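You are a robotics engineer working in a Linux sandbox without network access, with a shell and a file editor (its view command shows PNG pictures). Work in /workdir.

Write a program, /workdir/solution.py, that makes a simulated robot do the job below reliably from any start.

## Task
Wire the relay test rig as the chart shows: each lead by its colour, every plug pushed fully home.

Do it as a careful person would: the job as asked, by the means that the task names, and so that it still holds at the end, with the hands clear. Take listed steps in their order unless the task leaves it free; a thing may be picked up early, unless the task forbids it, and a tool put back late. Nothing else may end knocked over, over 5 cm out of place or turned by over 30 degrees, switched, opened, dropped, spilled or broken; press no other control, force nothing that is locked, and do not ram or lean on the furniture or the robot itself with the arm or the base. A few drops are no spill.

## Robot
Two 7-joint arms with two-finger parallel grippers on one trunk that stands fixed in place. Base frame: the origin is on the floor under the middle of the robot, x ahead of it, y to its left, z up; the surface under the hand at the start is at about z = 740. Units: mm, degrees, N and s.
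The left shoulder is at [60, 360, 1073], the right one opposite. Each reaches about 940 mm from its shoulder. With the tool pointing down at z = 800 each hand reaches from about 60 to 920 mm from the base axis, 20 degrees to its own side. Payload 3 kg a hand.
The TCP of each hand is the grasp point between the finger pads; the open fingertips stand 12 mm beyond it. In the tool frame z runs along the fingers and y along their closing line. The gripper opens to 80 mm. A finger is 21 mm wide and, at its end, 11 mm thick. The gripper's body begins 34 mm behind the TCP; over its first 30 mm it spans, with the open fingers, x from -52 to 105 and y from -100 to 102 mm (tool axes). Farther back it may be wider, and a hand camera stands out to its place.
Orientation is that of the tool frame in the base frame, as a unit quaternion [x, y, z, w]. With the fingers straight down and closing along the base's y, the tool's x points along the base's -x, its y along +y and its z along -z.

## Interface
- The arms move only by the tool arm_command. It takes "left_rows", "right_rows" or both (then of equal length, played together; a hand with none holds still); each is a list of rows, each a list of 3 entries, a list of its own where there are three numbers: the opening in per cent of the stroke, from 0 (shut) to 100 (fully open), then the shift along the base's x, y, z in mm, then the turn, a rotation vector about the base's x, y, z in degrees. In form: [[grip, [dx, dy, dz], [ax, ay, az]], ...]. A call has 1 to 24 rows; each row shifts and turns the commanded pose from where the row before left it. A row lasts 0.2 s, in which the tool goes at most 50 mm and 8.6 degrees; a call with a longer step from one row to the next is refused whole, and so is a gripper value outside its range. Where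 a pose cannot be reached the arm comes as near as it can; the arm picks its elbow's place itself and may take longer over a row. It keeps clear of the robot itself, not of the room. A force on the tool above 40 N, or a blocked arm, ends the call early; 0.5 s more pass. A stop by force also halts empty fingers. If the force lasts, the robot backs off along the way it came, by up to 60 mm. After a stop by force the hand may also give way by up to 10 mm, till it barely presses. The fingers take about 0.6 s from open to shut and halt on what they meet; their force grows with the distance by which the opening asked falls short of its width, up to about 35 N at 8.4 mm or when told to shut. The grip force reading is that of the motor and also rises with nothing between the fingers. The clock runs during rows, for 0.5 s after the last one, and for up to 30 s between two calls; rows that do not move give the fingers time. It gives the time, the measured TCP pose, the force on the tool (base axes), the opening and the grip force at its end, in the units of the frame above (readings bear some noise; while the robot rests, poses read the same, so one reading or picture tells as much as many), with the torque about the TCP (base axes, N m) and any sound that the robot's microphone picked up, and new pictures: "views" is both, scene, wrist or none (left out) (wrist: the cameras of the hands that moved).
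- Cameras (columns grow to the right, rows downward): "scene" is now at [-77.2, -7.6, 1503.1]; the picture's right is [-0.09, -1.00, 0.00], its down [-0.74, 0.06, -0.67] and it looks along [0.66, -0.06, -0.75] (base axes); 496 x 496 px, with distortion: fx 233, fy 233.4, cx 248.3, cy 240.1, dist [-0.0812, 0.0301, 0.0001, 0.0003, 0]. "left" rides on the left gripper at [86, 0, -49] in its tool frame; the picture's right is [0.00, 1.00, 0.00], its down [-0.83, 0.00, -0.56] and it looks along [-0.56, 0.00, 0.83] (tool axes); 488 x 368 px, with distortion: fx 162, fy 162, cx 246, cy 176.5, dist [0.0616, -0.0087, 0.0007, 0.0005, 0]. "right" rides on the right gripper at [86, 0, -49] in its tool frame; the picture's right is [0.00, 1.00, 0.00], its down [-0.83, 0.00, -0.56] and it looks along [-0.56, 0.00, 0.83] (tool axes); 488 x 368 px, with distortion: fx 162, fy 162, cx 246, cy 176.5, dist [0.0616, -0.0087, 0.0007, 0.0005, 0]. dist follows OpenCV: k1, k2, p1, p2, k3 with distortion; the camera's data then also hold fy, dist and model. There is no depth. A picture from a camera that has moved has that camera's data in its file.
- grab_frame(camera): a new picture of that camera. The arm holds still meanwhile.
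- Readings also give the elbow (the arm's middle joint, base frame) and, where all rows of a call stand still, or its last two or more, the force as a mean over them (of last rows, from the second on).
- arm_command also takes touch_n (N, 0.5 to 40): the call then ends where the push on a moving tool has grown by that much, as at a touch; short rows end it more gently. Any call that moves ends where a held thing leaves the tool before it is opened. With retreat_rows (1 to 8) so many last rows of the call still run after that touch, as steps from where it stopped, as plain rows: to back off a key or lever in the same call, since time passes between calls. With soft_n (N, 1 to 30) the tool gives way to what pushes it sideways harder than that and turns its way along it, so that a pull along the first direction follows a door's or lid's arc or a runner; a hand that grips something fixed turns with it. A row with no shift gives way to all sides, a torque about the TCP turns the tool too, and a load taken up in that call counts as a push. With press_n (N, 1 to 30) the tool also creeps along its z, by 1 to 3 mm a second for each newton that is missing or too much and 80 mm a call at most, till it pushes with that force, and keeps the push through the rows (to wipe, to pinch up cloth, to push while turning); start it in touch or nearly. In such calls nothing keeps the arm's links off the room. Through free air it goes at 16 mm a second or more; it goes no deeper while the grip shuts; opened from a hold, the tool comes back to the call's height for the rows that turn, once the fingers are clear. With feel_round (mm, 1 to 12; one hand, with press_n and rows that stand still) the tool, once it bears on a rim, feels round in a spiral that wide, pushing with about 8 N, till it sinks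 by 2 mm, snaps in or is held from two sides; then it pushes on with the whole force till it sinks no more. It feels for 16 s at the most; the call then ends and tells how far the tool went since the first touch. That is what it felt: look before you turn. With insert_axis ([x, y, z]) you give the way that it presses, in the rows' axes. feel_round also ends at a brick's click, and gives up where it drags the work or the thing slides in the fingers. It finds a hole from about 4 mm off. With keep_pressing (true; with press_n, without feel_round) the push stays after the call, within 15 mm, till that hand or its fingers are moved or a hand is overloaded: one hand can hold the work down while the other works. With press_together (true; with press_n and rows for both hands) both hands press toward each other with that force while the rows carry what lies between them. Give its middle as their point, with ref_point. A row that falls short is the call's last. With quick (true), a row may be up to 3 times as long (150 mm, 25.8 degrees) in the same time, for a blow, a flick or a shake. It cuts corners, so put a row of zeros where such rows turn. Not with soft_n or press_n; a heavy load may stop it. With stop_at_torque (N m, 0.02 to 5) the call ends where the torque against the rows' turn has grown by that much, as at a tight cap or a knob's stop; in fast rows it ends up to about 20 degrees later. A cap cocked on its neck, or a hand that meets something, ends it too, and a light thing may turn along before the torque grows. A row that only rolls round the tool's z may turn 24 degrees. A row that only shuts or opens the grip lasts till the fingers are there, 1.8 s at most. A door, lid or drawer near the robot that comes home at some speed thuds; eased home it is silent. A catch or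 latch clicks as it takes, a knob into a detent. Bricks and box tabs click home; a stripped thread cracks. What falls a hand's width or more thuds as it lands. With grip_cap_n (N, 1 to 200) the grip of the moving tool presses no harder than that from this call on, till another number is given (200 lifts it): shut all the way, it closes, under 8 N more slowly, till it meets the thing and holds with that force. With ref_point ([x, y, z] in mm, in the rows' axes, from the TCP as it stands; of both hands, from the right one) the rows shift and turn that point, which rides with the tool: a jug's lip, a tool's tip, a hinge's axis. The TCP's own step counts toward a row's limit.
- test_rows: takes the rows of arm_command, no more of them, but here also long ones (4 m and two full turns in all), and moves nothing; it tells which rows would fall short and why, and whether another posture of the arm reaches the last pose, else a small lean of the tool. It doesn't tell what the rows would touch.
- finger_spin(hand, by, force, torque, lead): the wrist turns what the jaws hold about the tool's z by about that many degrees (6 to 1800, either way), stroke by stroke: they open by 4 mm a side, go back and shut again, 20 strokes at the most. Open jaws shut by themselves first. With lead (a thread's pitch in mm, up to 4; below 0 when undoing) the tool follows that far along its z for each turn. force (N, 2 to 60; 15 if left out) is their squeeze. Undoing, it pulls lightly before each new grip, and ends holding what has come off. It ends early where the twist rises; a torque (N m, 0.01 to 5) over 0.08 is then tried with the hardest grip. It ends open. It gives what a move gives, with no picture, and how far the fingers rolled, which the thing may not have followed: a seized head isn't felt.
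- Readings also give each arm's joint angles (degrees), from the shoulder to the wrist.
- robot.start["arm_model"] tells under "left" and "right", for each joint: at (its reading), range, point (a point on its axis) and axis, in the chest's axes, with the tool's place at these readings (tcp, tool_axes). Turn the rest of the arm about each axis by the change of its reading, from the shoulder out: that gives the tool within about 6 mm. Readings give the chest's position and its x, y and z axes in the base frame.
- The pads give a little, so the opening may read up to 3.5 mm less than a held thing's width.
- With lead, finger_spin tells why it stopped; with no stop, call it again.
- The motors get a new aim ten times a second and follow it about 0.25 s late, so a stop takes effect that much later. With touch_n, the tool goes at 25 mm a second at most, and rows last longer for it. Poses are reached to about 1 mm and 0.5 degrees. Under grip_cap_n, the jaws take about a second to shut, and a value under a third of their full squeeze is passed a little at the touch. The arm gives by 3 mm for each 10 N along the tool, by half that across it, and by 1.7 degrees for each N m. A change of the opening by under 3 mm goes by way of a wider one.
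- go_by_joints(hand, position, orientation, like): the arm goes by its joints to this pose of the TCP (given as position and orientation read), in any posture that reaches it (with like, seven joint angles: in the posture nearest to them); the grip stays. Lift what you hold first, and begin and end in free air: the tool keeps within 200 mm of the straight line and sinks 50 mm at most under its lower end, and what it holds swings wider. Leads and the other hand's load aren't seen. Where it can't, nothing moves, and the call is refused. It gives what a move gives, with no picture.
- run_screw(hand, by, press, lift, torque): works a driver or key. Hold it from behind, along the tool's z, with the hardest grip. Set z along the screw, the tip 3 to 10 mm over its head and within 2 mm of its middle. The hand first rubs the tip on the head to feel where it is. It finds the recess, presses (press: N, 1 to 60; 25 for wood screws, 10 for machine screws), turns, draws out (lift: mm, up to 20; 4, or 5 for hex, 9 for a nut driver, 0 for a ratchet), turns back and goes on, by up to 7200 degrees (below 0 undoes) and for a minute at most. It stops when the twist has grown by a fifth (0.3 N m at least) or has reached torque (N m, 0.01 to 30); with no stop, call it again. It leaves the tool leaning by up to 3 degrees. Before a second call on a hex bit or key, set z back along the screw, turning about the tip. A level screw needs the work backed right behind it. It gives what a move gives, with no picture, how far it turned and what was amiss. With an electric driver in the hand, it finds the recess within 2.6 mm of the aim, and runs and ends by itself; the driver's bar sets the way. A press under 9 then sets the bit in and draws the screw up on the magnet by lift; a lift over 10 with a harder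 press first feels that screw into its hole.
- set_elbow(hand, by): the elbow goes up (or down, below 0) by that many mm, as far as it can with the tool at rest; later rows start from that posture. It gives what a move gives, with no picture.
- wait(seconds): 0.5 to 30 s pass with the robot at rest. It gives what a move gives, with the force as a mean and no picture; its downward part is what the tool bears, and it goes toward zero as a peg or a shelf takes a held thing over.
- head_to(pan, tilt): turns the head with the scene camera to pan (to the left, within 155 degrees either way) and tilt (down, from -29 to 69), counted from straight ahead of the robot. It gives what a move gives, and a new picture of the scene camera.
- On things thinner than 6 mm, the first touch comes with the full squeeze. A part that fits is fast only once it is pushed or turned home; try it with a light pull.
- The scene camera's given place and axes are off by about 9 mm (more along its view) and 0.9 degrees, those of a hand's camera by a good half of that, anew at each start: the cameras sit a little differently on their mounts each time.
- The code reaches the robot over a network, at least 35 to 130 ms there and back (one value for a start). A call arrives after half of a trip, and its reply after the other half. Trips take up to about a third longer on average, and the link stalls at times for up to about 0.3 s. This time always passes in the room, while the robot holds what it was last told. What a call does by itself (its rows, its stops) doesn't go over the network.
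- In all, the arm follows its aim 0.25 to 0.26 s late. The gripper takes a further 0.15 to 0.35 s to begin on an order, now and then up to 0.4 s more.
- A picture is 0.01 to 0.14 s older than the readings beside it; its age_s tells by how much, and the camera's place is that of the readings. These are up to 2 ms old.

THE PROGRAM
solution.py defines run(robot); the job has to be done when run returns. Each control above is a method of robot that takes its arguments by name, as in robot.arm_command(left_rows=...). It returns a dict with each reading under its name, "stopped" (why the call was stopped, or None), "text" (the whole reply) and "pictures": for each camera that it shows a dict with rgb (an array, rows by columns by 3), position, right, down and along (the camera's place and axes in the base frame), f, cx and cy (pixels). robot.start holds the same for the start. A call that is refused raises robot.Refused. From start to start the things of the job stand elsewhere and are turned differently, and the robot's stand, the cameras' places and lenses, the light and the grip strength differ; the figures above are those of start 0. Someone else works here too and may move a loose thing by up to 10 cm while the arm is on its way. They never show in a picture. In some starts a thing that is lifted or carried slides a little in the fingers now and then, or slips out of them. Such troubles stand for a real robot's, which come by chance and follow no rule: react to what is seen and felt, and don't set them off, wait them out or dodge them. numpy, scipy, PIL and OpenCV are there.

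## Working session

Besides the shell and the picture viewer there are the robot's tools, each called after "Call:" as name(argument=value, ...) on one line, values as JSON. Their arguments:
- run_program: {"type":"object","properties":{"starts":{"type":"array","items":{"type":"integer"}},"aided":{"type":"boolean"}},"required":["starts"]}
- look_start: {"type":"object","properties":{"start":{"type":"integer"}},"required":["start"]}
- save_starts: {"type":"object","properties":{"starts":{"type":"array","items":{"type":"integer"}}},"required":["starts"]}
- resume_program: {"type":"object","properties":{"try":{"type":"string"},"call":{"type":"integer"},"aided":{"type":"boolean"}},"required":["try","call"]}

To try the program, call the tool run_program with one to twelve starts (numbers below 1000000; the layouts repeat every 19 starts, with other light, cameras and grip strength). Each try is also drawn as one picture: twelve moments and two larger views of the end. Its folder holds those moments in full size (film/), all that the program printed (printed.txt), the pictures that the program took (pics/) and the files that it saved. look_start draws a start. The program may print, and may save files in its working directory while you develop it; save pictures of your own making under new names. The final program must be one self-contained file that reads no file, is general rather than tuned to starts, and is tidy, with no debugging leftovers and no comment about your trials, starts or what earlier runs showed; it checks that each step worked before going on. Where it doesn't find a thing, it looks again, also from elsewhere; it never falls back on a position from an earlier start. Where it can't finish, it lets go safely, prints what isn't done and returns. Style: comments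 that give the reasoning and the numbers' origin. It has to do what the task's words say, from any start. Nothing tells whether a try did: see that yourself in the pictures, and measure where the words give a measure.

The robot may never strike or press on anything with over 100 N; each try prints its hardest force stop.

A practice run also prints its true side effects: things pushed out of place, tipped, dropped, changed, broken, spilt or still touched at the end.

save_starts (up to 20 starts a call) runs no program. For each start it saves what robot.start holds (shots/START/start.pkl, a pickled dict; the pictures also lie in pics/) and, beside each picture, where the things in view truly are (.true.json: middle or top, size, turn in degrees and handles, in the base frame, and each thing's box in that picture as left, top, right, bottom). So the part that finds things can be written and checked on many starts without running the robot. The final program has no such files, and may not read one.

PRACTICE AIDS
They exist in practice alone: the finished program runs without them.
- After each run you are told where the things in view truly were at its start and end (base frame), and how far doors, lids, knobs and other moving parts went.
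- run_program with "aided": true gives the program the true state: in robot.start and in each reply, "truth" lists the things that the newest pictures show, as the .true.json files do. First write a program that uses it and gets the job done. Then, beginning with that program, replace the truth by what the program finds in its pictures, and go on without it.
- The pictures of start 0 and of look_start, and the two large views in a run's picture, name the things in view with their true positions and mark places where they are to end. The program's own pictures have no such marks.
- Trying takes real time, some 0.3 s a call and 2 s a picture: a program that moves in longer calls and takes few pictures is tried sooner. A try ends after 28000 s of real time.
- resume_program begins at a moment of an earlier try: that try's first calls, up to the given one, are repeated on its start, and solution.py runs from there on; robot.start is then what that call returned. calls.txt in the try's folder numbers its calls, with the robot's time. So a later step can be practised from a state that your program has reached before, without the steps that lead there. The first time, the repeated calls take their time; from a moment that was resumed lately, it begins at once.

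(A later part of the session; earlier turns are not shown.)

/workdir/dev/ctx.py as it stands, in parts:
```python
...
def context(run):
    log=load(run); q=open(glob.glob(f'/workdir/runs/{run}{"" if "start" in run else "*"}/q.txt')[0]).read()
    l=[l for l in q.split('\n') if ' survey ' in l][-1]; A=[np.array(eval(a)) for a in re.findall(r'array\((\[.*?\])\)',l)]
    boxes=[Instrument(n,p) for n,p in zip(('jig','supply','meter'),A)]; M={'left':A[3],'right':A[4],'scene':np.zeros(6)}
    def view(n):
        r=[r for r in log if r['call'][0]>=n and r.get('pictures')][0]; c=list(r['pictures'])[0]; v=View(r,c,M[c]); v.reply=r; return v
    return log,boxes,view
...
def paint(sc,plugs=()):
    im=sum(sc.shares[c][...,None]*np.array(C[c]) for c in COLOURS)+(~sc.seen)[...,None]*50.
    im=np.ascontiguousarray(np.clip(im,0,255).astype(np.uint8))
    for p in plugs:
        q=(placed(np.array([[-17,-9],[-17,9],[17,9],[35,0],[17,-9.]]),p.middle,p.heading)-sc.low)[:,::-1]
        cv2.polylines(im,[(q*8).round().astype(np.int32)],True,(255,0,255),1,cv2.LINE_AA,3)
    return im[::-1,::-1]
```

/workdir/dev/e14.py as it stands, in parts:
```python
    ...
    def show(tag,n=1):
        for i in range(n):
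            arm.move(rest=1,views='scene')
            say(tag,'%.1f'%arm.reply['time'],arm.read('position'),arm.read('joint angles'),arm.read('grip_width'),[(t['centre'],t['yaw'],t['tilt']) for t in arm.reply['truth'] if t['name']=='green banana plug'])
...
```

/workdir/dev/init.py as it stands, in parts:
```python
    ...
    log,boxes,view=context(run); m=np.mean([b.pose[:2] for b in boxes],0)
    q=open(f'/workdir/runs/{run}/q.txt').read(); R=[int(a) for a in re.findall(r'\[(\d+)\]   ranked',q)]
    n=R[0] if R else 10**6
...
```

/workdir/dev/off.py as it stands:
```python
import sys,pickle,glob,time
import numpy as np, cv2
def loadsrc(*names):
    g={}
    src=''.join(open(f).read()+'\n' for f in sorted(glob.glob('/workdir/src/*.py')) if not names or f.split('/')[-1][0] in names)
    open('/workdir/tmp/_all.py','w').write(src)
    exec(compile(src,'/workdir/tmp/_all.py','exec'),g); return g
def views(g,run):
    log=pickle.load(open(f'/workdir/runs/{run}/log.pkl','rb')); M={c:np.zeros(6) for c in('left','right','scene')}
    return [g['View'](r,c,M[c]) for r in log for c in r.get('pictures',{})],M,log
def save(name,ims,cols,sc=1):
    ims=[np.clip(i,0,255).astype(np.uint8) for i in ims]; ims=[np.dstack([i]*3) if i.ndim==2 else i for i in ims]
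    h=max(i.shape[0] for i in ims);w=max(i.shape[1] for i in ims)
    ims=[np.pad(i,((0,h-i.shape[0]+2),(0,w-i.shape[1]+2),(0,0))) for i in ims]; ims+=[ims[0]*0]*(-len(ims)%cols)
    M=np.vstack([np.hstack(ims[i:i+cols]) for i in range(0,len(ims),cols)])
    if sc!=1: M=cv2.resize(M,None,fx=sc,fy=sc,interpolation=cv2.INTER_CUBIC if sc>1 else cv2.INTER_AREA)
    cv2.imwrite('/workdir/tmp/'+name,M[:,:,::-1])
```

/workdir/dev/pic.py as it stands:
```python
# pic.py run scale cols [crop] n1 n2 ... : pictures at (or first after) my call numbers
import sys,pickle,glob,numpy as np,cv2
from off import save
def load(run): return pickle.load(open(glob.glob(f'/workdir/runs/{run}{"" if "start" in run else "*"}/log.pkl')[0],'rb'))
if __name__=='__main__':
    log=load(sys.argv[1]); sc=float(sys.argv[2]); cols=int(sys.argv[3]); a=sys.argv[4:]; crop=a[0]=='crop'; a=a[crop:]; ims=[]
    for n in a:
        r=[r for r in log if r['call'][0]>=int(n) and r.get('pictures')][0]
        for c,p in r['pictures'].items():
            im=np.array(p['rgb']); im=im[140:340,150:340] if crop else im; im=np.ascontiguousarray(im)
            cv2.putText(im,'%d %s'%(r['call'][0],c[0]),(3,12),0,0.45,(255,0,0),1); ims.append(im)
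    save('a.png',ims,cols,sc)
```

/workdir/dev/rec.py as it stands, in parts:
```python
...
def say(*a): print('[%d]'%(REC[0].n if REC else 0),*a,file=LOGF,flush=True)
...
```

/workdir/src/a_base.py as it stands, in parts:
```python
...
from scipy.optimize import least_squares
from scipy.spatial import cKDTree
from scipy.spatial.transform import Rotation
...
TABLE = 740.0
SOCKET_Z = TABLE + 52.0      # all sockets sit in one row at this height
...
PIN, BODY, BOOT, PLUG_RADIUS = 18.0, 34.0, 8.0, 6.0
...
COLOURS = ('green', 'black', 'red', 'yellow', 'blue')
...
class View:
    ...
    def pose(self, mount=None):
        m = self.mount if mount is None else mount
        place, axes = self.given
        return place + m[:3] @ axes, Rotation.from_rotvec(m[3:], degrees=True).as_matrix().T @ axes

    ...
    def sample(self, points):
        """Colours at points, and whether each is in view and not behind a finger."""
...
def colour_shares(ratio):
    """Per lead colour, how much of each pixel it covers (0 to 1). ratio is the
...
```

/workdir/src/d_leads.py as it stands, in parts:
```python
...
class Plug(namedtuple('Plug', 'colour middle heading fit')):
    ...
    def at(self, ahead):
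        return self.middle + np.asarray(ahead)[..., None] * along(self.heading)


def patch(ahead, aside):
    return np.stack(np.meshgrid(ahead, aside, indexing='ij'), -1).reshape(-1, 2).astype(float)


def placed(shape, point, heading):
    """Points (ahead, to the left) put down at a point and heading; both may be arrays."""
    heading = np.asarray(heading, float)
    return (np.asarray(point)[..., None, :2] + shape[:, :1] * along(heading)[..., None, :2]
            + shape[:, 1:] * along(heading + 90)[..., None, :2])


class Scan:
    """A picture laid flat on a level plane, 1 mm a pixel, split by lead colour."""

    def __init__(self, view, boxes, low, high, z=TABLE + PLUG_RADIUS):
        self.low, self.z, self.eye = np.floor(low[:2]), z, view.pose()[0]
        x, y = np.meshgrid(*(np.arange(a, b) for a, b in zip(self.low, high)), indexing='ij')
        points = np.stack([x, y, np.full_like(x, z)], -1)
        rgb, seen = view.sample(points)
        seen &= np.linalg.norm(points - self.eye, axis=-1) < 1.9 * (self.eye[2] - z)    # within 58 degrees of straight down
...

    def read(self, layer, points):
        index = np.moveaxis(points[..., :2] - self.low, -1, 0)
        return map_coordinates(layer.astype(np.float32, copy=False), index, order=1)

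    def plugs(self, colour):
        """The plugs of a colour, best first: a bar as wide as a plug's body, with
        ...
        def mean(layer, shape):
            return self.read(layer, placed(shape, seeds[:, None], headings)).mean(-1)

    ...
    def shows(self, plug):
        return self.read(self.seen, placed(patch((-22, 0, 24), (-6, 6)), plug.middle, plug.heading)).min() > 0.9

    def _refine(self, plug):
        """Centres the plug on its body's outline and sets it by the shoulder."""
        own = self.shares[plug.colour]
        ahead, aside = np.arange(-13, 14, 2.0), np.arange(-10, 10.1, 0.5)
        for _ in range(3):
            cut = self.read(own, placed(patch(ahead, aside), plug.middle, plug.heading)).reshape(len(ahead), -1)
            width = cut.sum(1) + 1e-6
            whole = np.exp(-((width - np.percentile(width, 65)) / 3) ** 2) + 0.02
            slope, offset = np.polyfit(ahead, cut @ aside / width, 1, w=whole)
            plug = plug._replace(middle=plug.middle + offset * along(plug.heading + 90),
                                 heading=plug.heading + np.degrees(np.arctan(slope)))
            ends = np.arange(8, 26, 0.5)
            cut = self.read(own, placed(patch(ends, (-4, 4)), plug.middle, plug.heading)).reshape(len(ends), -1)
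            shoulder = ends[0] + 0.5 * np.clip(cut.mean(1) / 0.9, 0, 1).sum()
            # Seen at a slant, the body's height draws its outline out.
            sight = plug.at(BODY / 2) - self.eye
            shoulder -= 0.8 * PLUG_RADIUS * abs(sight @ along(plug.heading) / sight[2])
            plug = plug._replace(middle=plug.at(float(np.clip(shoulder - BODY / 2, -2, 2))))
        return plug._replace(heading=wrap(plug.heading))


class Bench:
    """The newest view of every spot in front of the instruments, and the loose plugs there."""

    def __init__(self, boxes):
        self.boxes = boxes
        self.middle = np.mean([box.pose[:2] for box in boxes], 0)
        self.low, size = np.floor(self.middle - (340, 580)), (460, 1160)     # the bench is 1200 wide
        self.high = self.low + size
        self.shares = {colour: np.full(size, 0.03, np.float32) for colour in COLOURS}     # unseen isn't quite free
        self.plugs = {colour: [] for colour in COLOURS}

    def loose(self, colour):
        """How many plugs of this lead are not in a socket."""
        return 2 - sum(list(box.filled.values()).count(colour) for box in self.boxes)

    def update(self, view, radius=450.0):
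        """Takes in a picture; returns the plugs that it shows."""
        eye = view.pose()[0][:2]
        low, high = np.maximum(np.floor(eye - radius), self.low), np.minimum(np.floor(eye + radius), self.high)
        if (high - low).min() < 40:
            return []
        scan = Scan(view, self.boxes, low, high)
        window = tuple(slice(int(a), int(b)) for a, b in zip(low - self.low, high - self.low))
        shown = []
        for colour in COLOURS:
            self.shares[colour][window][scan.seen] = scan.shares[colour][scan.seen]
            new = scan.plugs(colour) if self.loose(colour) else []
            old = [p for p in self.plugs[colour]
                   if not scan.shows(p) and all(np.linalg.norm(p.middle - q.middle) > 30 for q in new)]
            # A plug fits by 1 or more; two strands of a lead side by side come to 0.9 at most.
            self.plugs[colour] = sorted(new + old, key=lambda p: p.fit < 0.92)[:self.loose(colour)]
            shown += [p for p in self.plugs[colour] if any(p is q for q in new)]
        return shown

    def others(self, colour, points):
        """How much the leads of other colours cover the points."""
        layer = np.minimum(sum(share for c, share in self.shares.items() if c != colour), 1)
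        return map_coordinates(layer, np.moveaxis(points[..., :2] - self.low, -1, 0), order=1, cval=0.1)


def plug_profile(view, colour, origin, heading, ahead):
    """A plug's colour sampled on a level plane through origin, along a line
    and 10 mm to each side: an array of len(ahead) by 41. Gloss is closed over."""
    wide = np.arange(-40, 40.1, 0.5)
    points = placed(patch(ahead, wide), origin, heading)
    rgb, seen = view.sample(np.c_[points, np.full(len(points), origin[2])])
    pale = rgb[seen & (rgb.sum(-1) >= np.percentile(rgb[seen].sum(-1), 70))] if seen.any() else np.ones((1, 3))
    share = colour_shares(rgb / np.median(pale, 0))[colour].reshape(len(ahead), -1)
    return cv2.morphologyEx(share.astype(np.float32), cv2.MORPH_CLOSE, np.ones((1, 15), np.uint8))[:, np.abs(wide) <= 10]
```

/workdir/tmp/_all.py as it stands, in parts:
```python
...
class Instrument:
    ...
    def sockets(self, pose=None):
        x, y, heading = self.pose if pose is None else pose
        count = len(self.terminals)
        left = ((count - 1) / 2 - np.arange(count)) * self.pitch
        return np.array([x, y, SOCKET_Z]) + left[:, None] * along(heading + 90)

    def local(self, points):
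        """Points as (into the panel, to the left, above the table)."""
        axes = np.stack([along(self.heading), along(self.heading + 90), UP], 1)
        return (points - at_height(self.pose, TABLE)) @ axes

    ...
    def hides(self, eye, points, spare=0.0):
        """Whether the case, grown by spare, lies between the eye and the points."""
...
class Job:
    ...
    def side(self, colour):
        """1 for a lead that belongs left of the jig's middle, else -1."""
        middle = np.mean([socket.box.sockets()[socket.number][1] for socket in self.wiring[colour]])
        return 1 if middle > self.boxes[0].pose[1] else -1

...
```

```bash
cd /workdir && sed 's/array//g; s/  */ /g' runs/021_start6/q.txt | cut -c1-220; cd dev; python3 pic.py 021 1 4 6 10 14 24 26 30 32 34 36 39 40
```

```text
[2] start 83.2 [473.4 192. 786.9] [-25.9 57.6 63.2 122.7 -76. 96.1 -4.8] 13.0 [([474.0, 212.0, 776.0], -153.0, 90), ([481.0, -261.0, 746.0], 141.0, 90)]
[3] 
[5] up 86.0 [472.9 191.3 997.7] [-42.5 40.8 89.8 123. -58.9 107.6 -17.3] 13.0 [([473.0, 211.0, 987.0], -147.0, 91), ([479.0, -163.0, 746.0], -90.0, 90)]
[6] 
[8] up 88.4 [ 472.6 191.3 1150.6] [-50. 35.7 105.8 111.3 -53.4 121.7 -27.5] 13.0 [([473.0, 211.0, 1140.0], -145.0, 91), ([519.0, 143.0, 757.0], -53.0, 52)]
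[9] 
[11] up 90.6 [ 471.5 191.3 1249.6] [-49.1 31.4 109.9 98.5 -53.2 131.2 -35.7] 13.0 [([471.0, 211.0, 1239.0], -145.0, 91), ([449.0, 124.0, 816.0], -92.0, 2)]
[12] hang 91.4 [ 471.6 191.3 1249.6] [-49.1 31.4 109.9 98.5 -53.2 131.2 -35.7] 13.0 [([471.0, 211.0, 1239.0], -145.0, 91), ([456.0, 126.0, 815.0], -91.0, 2)]
[13] hang 92.1 [ 471.6 191.3 1249.6] [-49.1 31.4 109.9 98.5 -53.2 131.2 -35.7] 13.0 [([471.0, 211.0, 1239.0], -145.0, 91), ([460.0, 127.0, 815.0], -90.0, 1)]
[14] 
[16] over 95.9 [ 541.4 503. 1248.6] [-106.7 86.7 129.2 132.9 -82.6 77.4 -147.9] 12.9 [([561.0, 503.0, 1238.0], 128.0, 91), ([478.0, 522.0, 813.0], 177.0, 2)]
[17] over 96.7 [ 541.5 503. 1248.6] [-106.7 86.7 129.2 132.9 -82.6 77.4 -147.9] 12.9 [([561.0, 503.0, 1238.0], 128.0, 91), ([480.0, 516.0, 813.0], 178.0, 1)]
[18] over 97.5 [ 541.4 503. 1248.6] [-106.7 86.7 129.2 132.9 -82.6 77.4 -147.9] 12.9 [([561.0, 503.0, 1238.0], 128.0, 91), ([482.0, 513.0, 813.0], 178.0, 1)]
[19] over 98.3 [ 541.4 503. 1248.6] [-106.7 86.7 129.2 132.9 -82.6 77.4 -147.9] 12.9 [([561.0, 503.0, 1238.0], 128.0, 91), ([483.0, 510.0, 812.0], 178.0, 1)]
[20] over 99.0 [ 541.4 503. 1248.6] [-106.7 86.7 129.2 132.9 -82.6 77.4 -147.9] 12.9 [([561.0, 503.0, 1238.0], 128.0, 91), ([483.0, 508.0, 812.0], 178.0, 1)]
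[22] lay 100.8 [ 541.8 503.3 1198.6] [-113.9 83.6 122.5 138.5 -83.3 67.4 -147.5] 12.9 [([562.0, 503.0, 1188.0], 128.0, 91), ([480.0, 504.0, 766.0], 180.0, 6)]
[24] lay 102.5 [ 561.4 504.3 1160.6] [-112.8 83.5 116.4 139. -88.6 63.8 -146.2] 12.9 [([581.0, 504.0, 1150.0], 128.0, 91), ([466.0, 508.0, 760.0], -174.0, 40)]
[26] lay 104.7 [ 630.4 504.2 1089.4] [-103.3 82.3 103.7 132.1 -99.9 57.4 -142.9] 12.9 [([650.0, 504.0, 1079.0], 128.0, 91), ([471.0, 510.0, 748.0], 153.0, 84)]
[28] lay 107.0 [711.4 503.6 998.3] [ -89.9 81.2 89.4 118.9 -109.4 48. -139.6] 12.9 [([732.0, 503.0, 988.0], 128.0, 91), ([475.0, 499.0, 746.0], 119.0, 90)]
[30] lay 109.6 [790.3 502.5 898.8] [ -73.9 83.5 76.6 99.9 -114.3 37.8 -138.3] 12.9 [([810.0, 502.0, 888.0], 128.0, 91), ([474.0, 499.0, 746.0], -59.0, 90)]
[32] lay 112.2 [870.5 503.5 798.2] [ -51.7 86.8 60.4 70.3 -103. 22.5 -143.9] 12.9 [([890.0, 503.0, 788.0], 127.0, 91), ([469.0, 496.0, 746.0], -48.0, 90)]
[34] lay 114.1 [899.9 503.8 780.5] [ -42.4 89.1 54.9 57.6 -89.3 18.8 -153.2] 12.9 [([920.0, 503.0, 770.0], 127.0, 91), ([468.0, 499.0, 746.0], 107.0, 90)]
[38] down 119.3 [899.3 503.3 888.4] [ -46. 74.2 53.7 69.2 -80.4 21.8 -152.3] 21.9 [([920.0, 504.0, 747.0], -3.0, 85), ([468.0, 499.0, 746.0], 109.0, 90)]
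```

View /workdir/tmp/a.png

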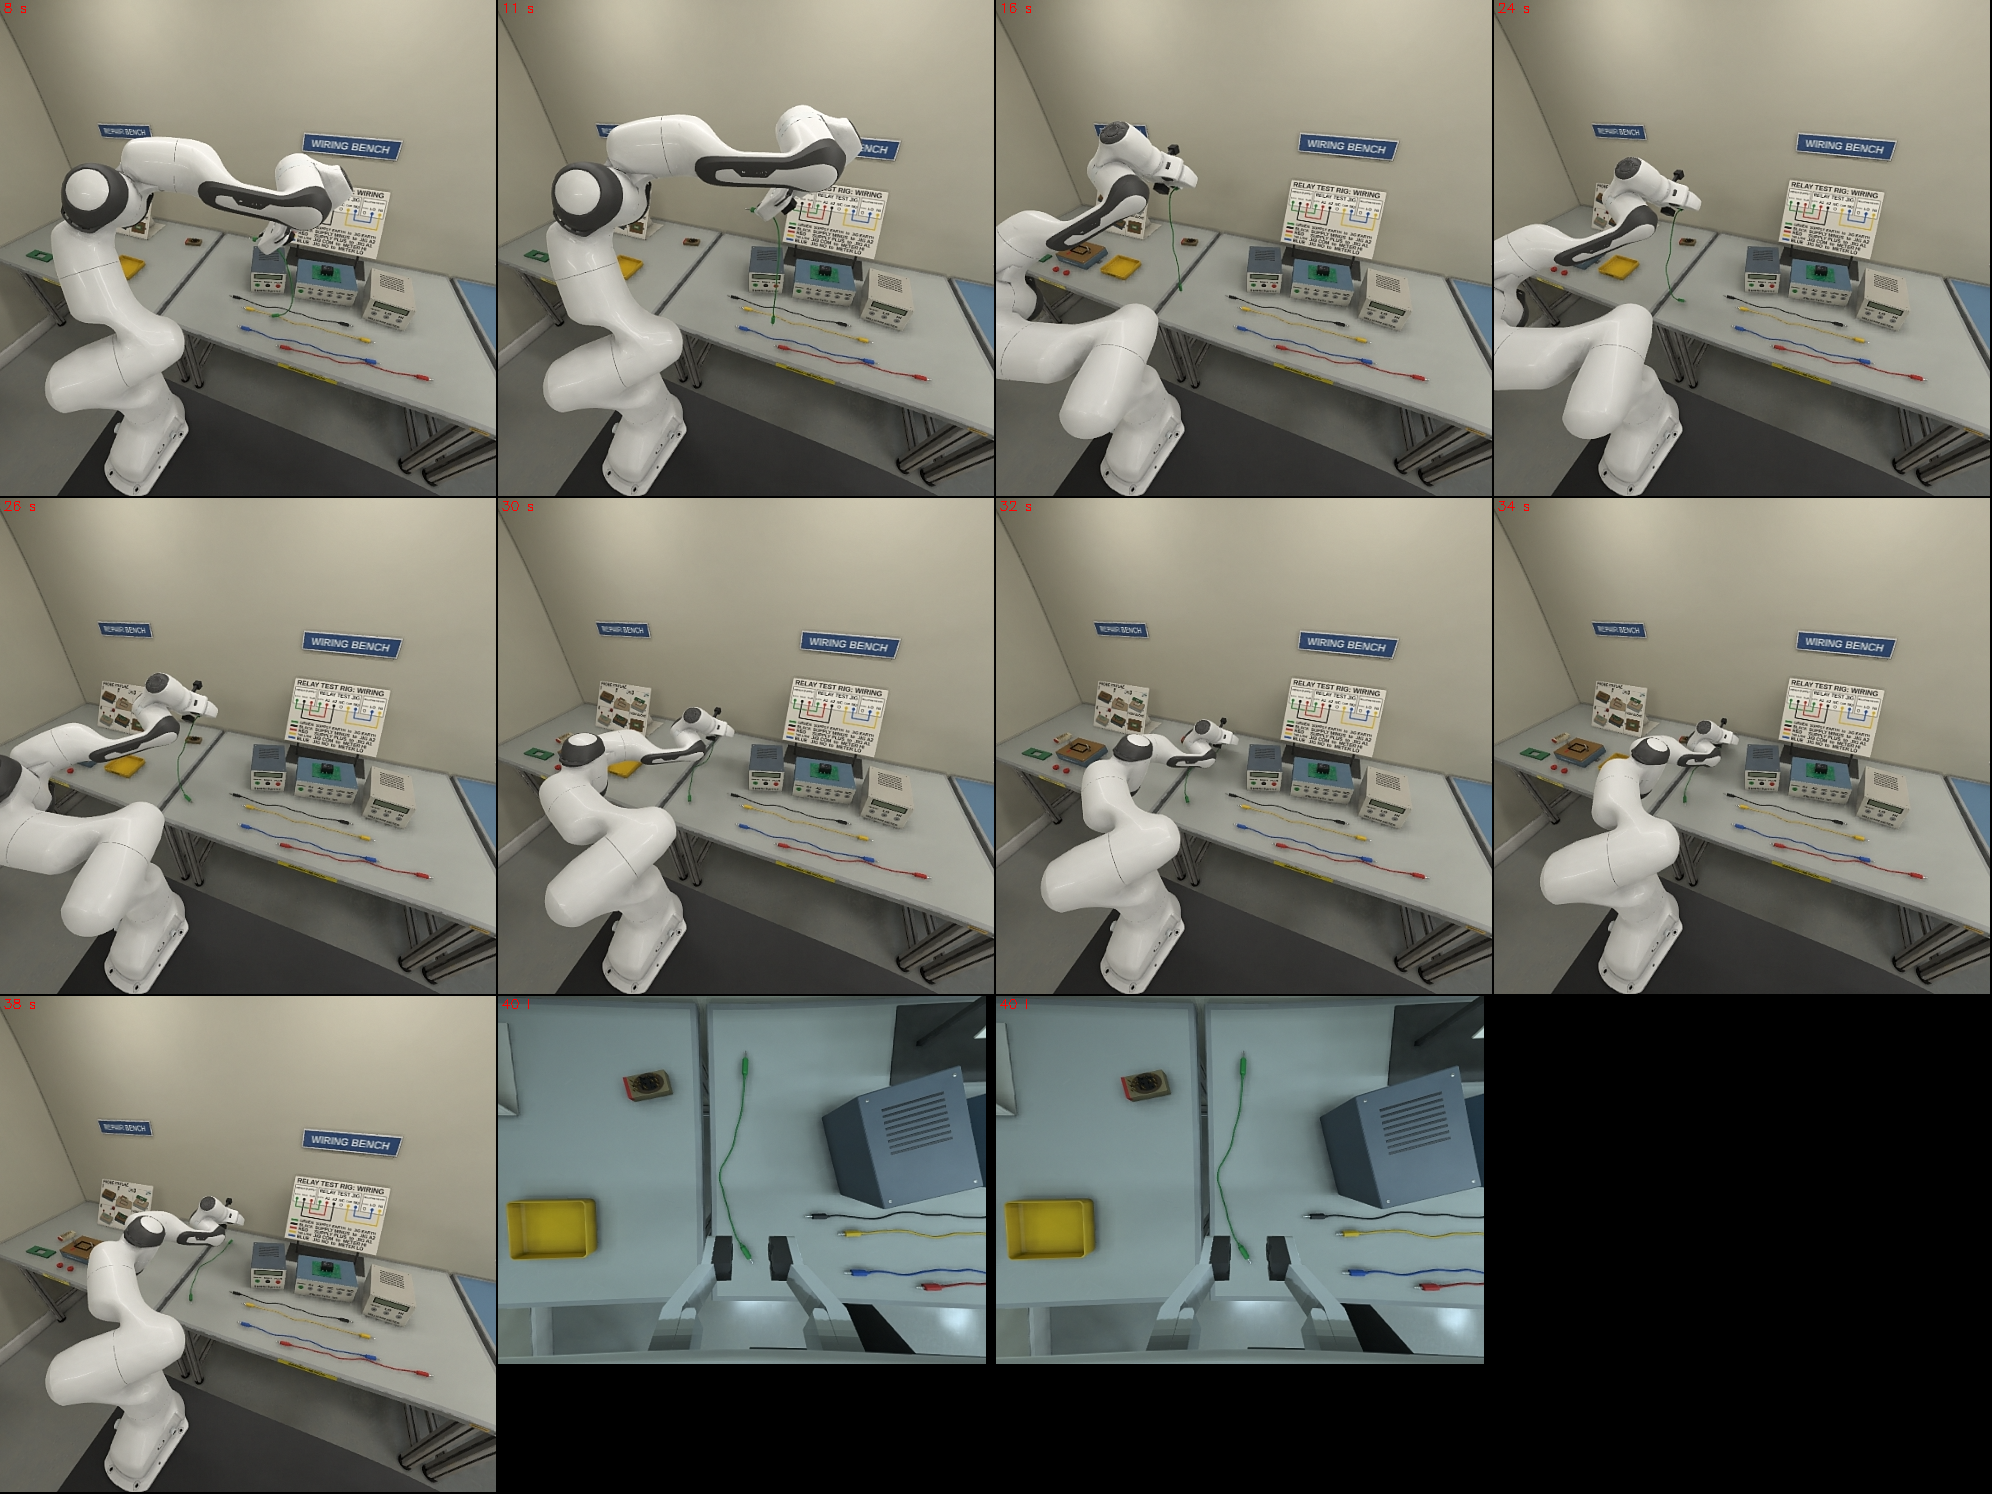

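```bash
cd /workdir && rm -rf tmp/src_v2 && cp -r src tmp/src_v2 && python3 - <<'E'
s=open('src/d_leads.py').read()
a=s.index('class Scan:'); b=s.index('    def read(self, layer, points):')
s=s[:a]+'''def table_shares(view, boxes, points):
    """A picture laid on a grid of points (1 mm) just over the table: per lead
    colour how much of each it covers, and which of them the picture shows."""
    eye, low = view.pose()[0], points[0, 0]
    rgb, seen = view.sample(points)
    seen &= np.linalg.norm(points - eye, axis=-1) < 1.9 * (eye[2] - low[2])     # within 58 degrees of straight down
    for box in boxes:
        seen[seen] = ~box.hides(eye, points[seen], 3.0)
        behind = box.local(points)
        seen &= (behind[..., 0] < 0) | (np.abs(behind[..., 1]) > box.width / 2)     # the chart's dark foot is there
    seen = seen.astype(np.uint8)
    for box in boxes:
        for socket in box.sockets()[list(box.filled)]:     # plugs in sockets hide the table, too
            outline = placed(patch((0, -BODY - BOOT - 4), (-11, 11)), socket, box.heading) - eye[:2]
            outline = eye[:2] + outline * (eye[2] - low[2]) / (eye[2] - SOCKET_Z) - low[:2]
            cv2.fillConvexPoly(seen, cv2.convexHull(outline[:, ::-1].round().astype(np.int32)), 0)
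    seen = seen > 0
    bright = rgb[seen & (rgb.sum(-1) >= np.median(rgb[seen].sum(-1)))] if seen.any() else np.ones((1, 3))
    ratio = rgb / np.median(bright, 0)
    # The bare table's brightness: what is left when dark things under 31 mm wide are closed over.
    level = np.where(seen, cv2.blur(ratio.min(-1), (3, 3)), 0).astype(np.float32)
    bare = cv2.morphologyEx(level, cv2.MORPH_CLOSE, cv2.getStructuringElement(cv2.MORPH_ELLIPSE, (31, 31)))
    shares = colour_shares(ratio / np.maximum(bare, 0.3)[..., None])
    shares = {colour: (share * seen).astype(np.float32) for colour, share in shares.items()}
    # Gloss makes a black plug look hollow from straight above.
    shares['black'] = cv2.morphologyEx(shares['black'] * (bare > 0.4), cv2.MORPH_CLOSE,
                                       cv2.getStructuringElement(cv2.MORPH_ELLIPSE, (9, 9)))
    return shares, seen


def window(low, high, origin):
    return tuple(slice(int(a), int(b)) for a, b in zip(low - origin, high - origin))


class Scan:
    """The table between two corners, 1 mm a pixel; each spot is from the nearest picture that shows it."""

    def __init__(self, views, boxes, low, high):
        self.low, self.z = low, TABLE + PLUG_RADIUS
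        x, y = np.meshgrid(*(np.arange(a, b) for a, b in zip(low, high)), indexing='ij')
        points = np.stack([x, y, np.full_like(x, self.z)], -1)
        self.shares = {colour: np.zeros(x.shape, np.float32) for colour in COLOURS}
        self.sight = np.full(points.shape, 1e4)      # from the camera to each spot
        for view in views:
            eye = view.pose()[0]
            part = window(*(np.clip(np.floor(eye[:2] + side * 1.62 * (eye[2] - self.z)), low, high) for side in (-1, 1)), low)
            if min(x[part].shape) < 40:
                continue
            shares, seen = table_shares(view, boxes, points[part])
            sight = points[part] - eye
            nearer = seen & (np.linalg.norm(sight, axis=-1) < np.linalg.norm(self.sight[part], axis=-1))
            self.sight[part][nearer] = sight[nearer]
            for colour in COLOURS:
                self.shares[colour][part][nearer] = shares[colour][nearer]
        self.seen = self.sight[..., 2] < 0
        self.any = np.clip(sum(self.shares.values()), 0, 1)

'''+s[b:]
s=s.replace('''            sight = plug.at(BODY / 2) - self.eye
''','''            sight = self.sight[tuple(np.clip(plug.middle[:2] - self.low, 0, np.subtract(own.shape, 1)).astype(int))]
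''')
a=s.index('class Bench:'); b=s.index('def plug_profile')
s=s[:a]+'''class Bench:
    """The newest view of every spot round the instruments, and the loose plugs there."""

    def __init__(self, boxes):
        self.boxes = boxes
        self.middle = np.mean([box.pose[:2] for box in boxes], 0)
        # The bench ends 265 mm before the panels, 420 behind them and 610 to each side.
        self.low, size = np.floor(self.middle - (320, 595)), (720, 1190)
        self.high = self.low + size
        self.shares = {colour: np.full(size, 0.03, np.float32) for colour in COLOURS}     # unseen isn't quite free
        self.plugs = {colour: [] for colour in COLOURS}

    def loose(self, colour):
        """How many plugs of this lead are not in a socket."""
        return 2 - sum(list(box.filled.values()).count(colour) for box in self.boxes)

    def update(self, views, radius=450.0):
        """Takes in pictures; returns the plugs that they show."""
        if not views:
            return []
        eyes = np.array([view.pose()[0][:2] for view in views])
        low, high = (np.clip(np.floor(corner), self.low, self.high) for corner in (eyes.min(0) - radius, eyes.max(0) + radius))
        if (high - low).min() < 40:
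            return []
        scan = Scan(views, self.boxes, low, high)
        shown = []
        for colour in COLOURS:
            self.shares[colour][window(low, high, self.low)][scan.seen] = scan.shares[colour][scan.seen]
            new = scan.plugs(colour) if self.loose(colour) else []
            old = [p for p in self.plugs[colour]
                   if not scan.shows(p) and all(np.linalg.norm(p.middle - q.middle) > 30 for q in new)]
            # A plug fits by 1 or more; two strands of a lead side by side come to 0.9 at most.
            self.plugs[colour] = sorted(new + old, key=lambda p: p.fit < 0.92)[:self.loose(colour)]
            shown += [p for p in self.plugs[colour] if any(p is q for q in new)]
        return shown

    def forget(self, colour):
        """For a lead that has been picked up."""
        self.shares[colour][:], self.plugs[colour] = 0.0, []

    def read(self, layer, points):
        return map_coordinates(layer, np.moveaxis(points[..., :2] - self.low, -1, 0), order=1, cval=0.1)

    def others(self, colour):
        """How much the leads of other colours cover each spot."""
        return np.minimum(sum(share for c, share in self.shares.items() if c != colour), 1)

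    def trace(self, colour):
        """Points along a loose lead from shoulder to shoulder: the cheapest way on a 2 mm
        grid, where its own colour costs least and the bare table most."""
        own, others = self.shares[colour][::2, ::2], self.others(colour)[::2, ::2]
        cost = (1 + (1 - own) * (24 - 18 * others)).ravel()
        index = np.arange(cost.size).reshape(own.shape)
        pairs = ((index[1:], index[:-1]), (index[:, 1:], index[:, :-1]),
                 (index[1:, 1:], index[:-1, :-1]), (index[1:, :-1], index[:-1, 1:]))
        a, b = (np.concatenate([pair[k].ravel() for pair in pairs]) for k in (0, 1))
        length = np.concatenate([np.full(pair[0].size, step) for pair, step in zip(pairs, (1, 1, 1.41, 1.41))])
        start, end = (index[tuple(((plug.middle[:2] - self.low) / 2).astype(int))] for plug in self.plugs[colour])
        graph = coo_matrix((length * (cost[a] + cost[b]), (a, b)), shape=(cost.size,) * 2)
        before = dijkstra(graph, directed=False, indices=start, return_predecessors=True)[1]
        way = [end]
        while way[-1] != start:
            way.append(before[way[-1]])
        bodies = [plug.at(np.arange(2, 15, 2.0))[:, :2] for plug in self.plugs[colour]]
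        return np.concatenate([self.low + 2 * np.stack(np.unravel_index(way, own.shape), -1)] + bodies)

    def covered(self):
        """Per loose lead, about how many others lie on it: where two cross,
        the upper one shows on the track of the lower, and not the other way round."""
        tracks = {c: self.trace(c) for c in COLOURS if len(self.plugs[c]) == 2}
        hidden = {(lower, upper): 2 * np.clip(self.read(self.shares[upper], track) - self.read(self.shares[lower], track), 0, 1).sum()
                  for lower, track in tracks.items() for upper in COLOURS}
        say('  hidden', {a[:3] + '<' + b[:3]: round(float(v), 1) for (a, b), v in hidden.items() if v > 0.5})
        # A lead is 4 mm thick. Where a plug doesn't show, something may well lie on it.
        return {lower: sum(np.clip((hidden[lower, upper] - hidden.get((upper, lower), 0)) / 4, 0, 1) for upper in COLOURS)
                if lower in tracks else 0.6 for lower in COLOURS}


'''+s[b:]
open('src/d_leads.py','w').write(s)
s=open('src/a_base.py').read()
s=s.replace("from scipy.spatial import cKDTree","from scipy.sparse import coo_matrix\nfrom scipy.sparse.csgraph import dijkstra\nfrom scipy.spatial import cKDTree")
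open('src/a_base.py','w').write(s)
E
cat > dev/t11.py <<'E'
from ctx import *
ims=[]
for run in sys.argv[1:]:
    log,boxes,view=context(run); b=Bench(boxes)
    q=open(f'/workdir/runs/{run}/q.txt').read(); R=[int(a) for a in re.findall(r'\[(\d+)\]   ranked',q)]
    n=R[0] if R else 10**6
    V=[view(r['call'][0]) for r in log if r['call'][0]<=n and r.get('pictures') and 'scene' not in r['pictures']][:8]
    t=time.time(); b.update(V); t1=time.time(); print(run,end=' '); c=b.covered(); print('    ',{k[:3]:round(float(v),1) for k,v in c.items()},[len(b.plugs[k]) for k in COLOURS],'%.1f %.1f'%(t1-t,time.time()-t1))
    b.seen=np.ones(b.shares['red'].shape,bool); im=paint(b,sum(b.plugs.values(),[])); im=np.ascontiguousarray(im[400:700,150:1040]); cv2.putText(im,run,(3,12),0,0.45,(255,0,0),1); ims.append(im)
save('a.png',ims,2,1)
E
cd dev; python3 t11.py 020_start0 017_start1 017_start2 017_start3 017_start4 017_start5 020_start6 017_start7 017_start8 017_start9 017_start10 017_start12 017_start13 017_start14 018_start15 018_start16 018_start17 018_start18
```

```text
020_start0   hidden {'red<blu': 42.0, 'blu<red': 40.0}
     {'gre': 0.0, 'bla': 0.0, 'red': 0.5, 'yel': 0.0, 'blu': 0.0} [2, 2, 2, 2, 2] 5.3 0.6
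017_start1   hidden {'yel<gre': 16.0, 'blu<red': 18.0}
     {'gre': 0.0, 'bla': 0.0, 'red': 0.0, 'yel': 1.0, 'blu': 1.0} [2, 2, 2, 2, 2] 5.1 0.6
017_start2   hidden {'gre<red': 30.0, 'gre<yel': 2.0, 'bla<yel': 153.7, 'yel<red': 6.0}
     {'gre': 1.5, 'bla': 1.0, 'red': 0.0, 'yel': 1.0, 'blu': 0.0} [2, 2, 2, 2, 2] 5.0 0.6
017_start3   hidden {'gre<bla': 5.9, 'bla<yel': 60.0}
     {'gre': 1.0, 'bla': 1.0, 'red': 0.0, 'yel': 0.0, 'blu': 0.0} [2, 2, 2, 2, 2] 5.6 0.7
017_start4   hidden {'gre<yel': 64.0, 'gre<blu': 18.0, 'red<blu': 13.5, 'yel<gre': 3.6, 'yel<bla': 0.8, 'yel<blu': 6.0}
     {'gre': 2.0, 'bla': 0.0, 'red': 1.0, 'yel': 1.2, 'blu': 0.0} [2, 2, 2, 2, 2] 5.3 0.6
017_start5   hidden {'gre<blu': 10.0, 'bla<yel': 1.5}
     {'gre': 1.0, 'bla': 0.4, 'red': 0.0, 'yel': 0.0, 'blu': 0.0} [2, 2, 2, 2, 2] 5.4 0.6
020_start6   hidden {}
     {'gre': 0.0, 'bla': 0.0, 'red': 0.0, 'yel': 0.0, 'blu': 0.0} [2, 2, 2, 2, 2] 5.7 0.6
017_start7   hidden {'bla<gre': 5.5, 'bla<yel': 15.5, 'yel<gre': 20.0}
     {'gre': 0.0, 'bla': 2.0, 'red': 0.0, 'yel': 1.0, 'blu': 0.0} [2, 2, 2, 2, 2] 5.8 0.5
017_start8   hidden {}
     {'gre': 0.0, 'bla': 0.0, 'red': 0.0, 'yel': 0.0, 'blu': 0.0} [2, 2, 2, 2, 2] 5.4 0.7
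017_start9   hidden {'bla<gre': 12.8}
     {'gre': 0.0, 'bla': 1.0, 'red': 0.0, 'yel': 0.0, 'blu': 0.0} [2, 2, 2, 2, 2] 5.8 0.6
017_start10   hidden {'bla<yel': 13.9, 'yel<gre': 6.0}
     {'gre': 0.0, 'bla': 1.0, 'red': 0.0, 'yel': 1.0, 'blu': 0.0} [2, 2, 2, 2, 2] 5.9 0.6
017_start12   hidden {'bla<yel': 14.0}
     {'gre': 0.0, 'bla': 1.0, 'red': 0.0, 'yel': 0.0, 'blu': 0.0} [2, 2, 2, 2, 2] 5.7 0.7
017_start13   hidden {'yel<gre': 6.0}
     {'gre': 0.0, 'bla': 0.0, 'red': 0.0, 'yel': 1.0, 'blu': 0.0} [2, 2, 2, 2, 2] 6.0 0.7
017_start14   hidden {'gre<blu': 6.0, 'red<blu': 18.0, 'blu<red': 14.0}
     {'gre': 1.0, 'bla': 0.0, 'red': 1.0, 'yel': 0.0, 'blu': 0.0} [2, 2, 2, 2, 2] 6.2 0.8
018_start15   hidden {'red<blu': 31.5, 'blu<gre': 4.0}
     {'gre': 0.0, 'bla': 0.0, 'red': 1.0, 'yel': 0.0, 'blu': 1.0} [2, 2, 2, 2, 2] 5.7 0.7
018_start16   hidden {}
     {'gre': 0.0, 'bla': 0.0, 'red': 0.0, 'yel': 0.0, 'blu': 0.0} [2, 2, 2, 2, 2] 6.3 0.8
018_start17   hidden {'yel<gre': 15.8}
     {'gre': 0.0, 'bla': 0.6, 'red': 0.0, 'yel': 1.0, 'blu': 0.0} [2, 1, 2, 2, 2] 5.9 0.5
018_start18   hidden {'bla<yel': 44.0}
     {'gre': 0.0, 'bla': 1.0, 'red': 0.0, 'yel': 0.0, 'blu': 0.6} [2, 2, 2, 2, 1] 5.1 0.5
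```

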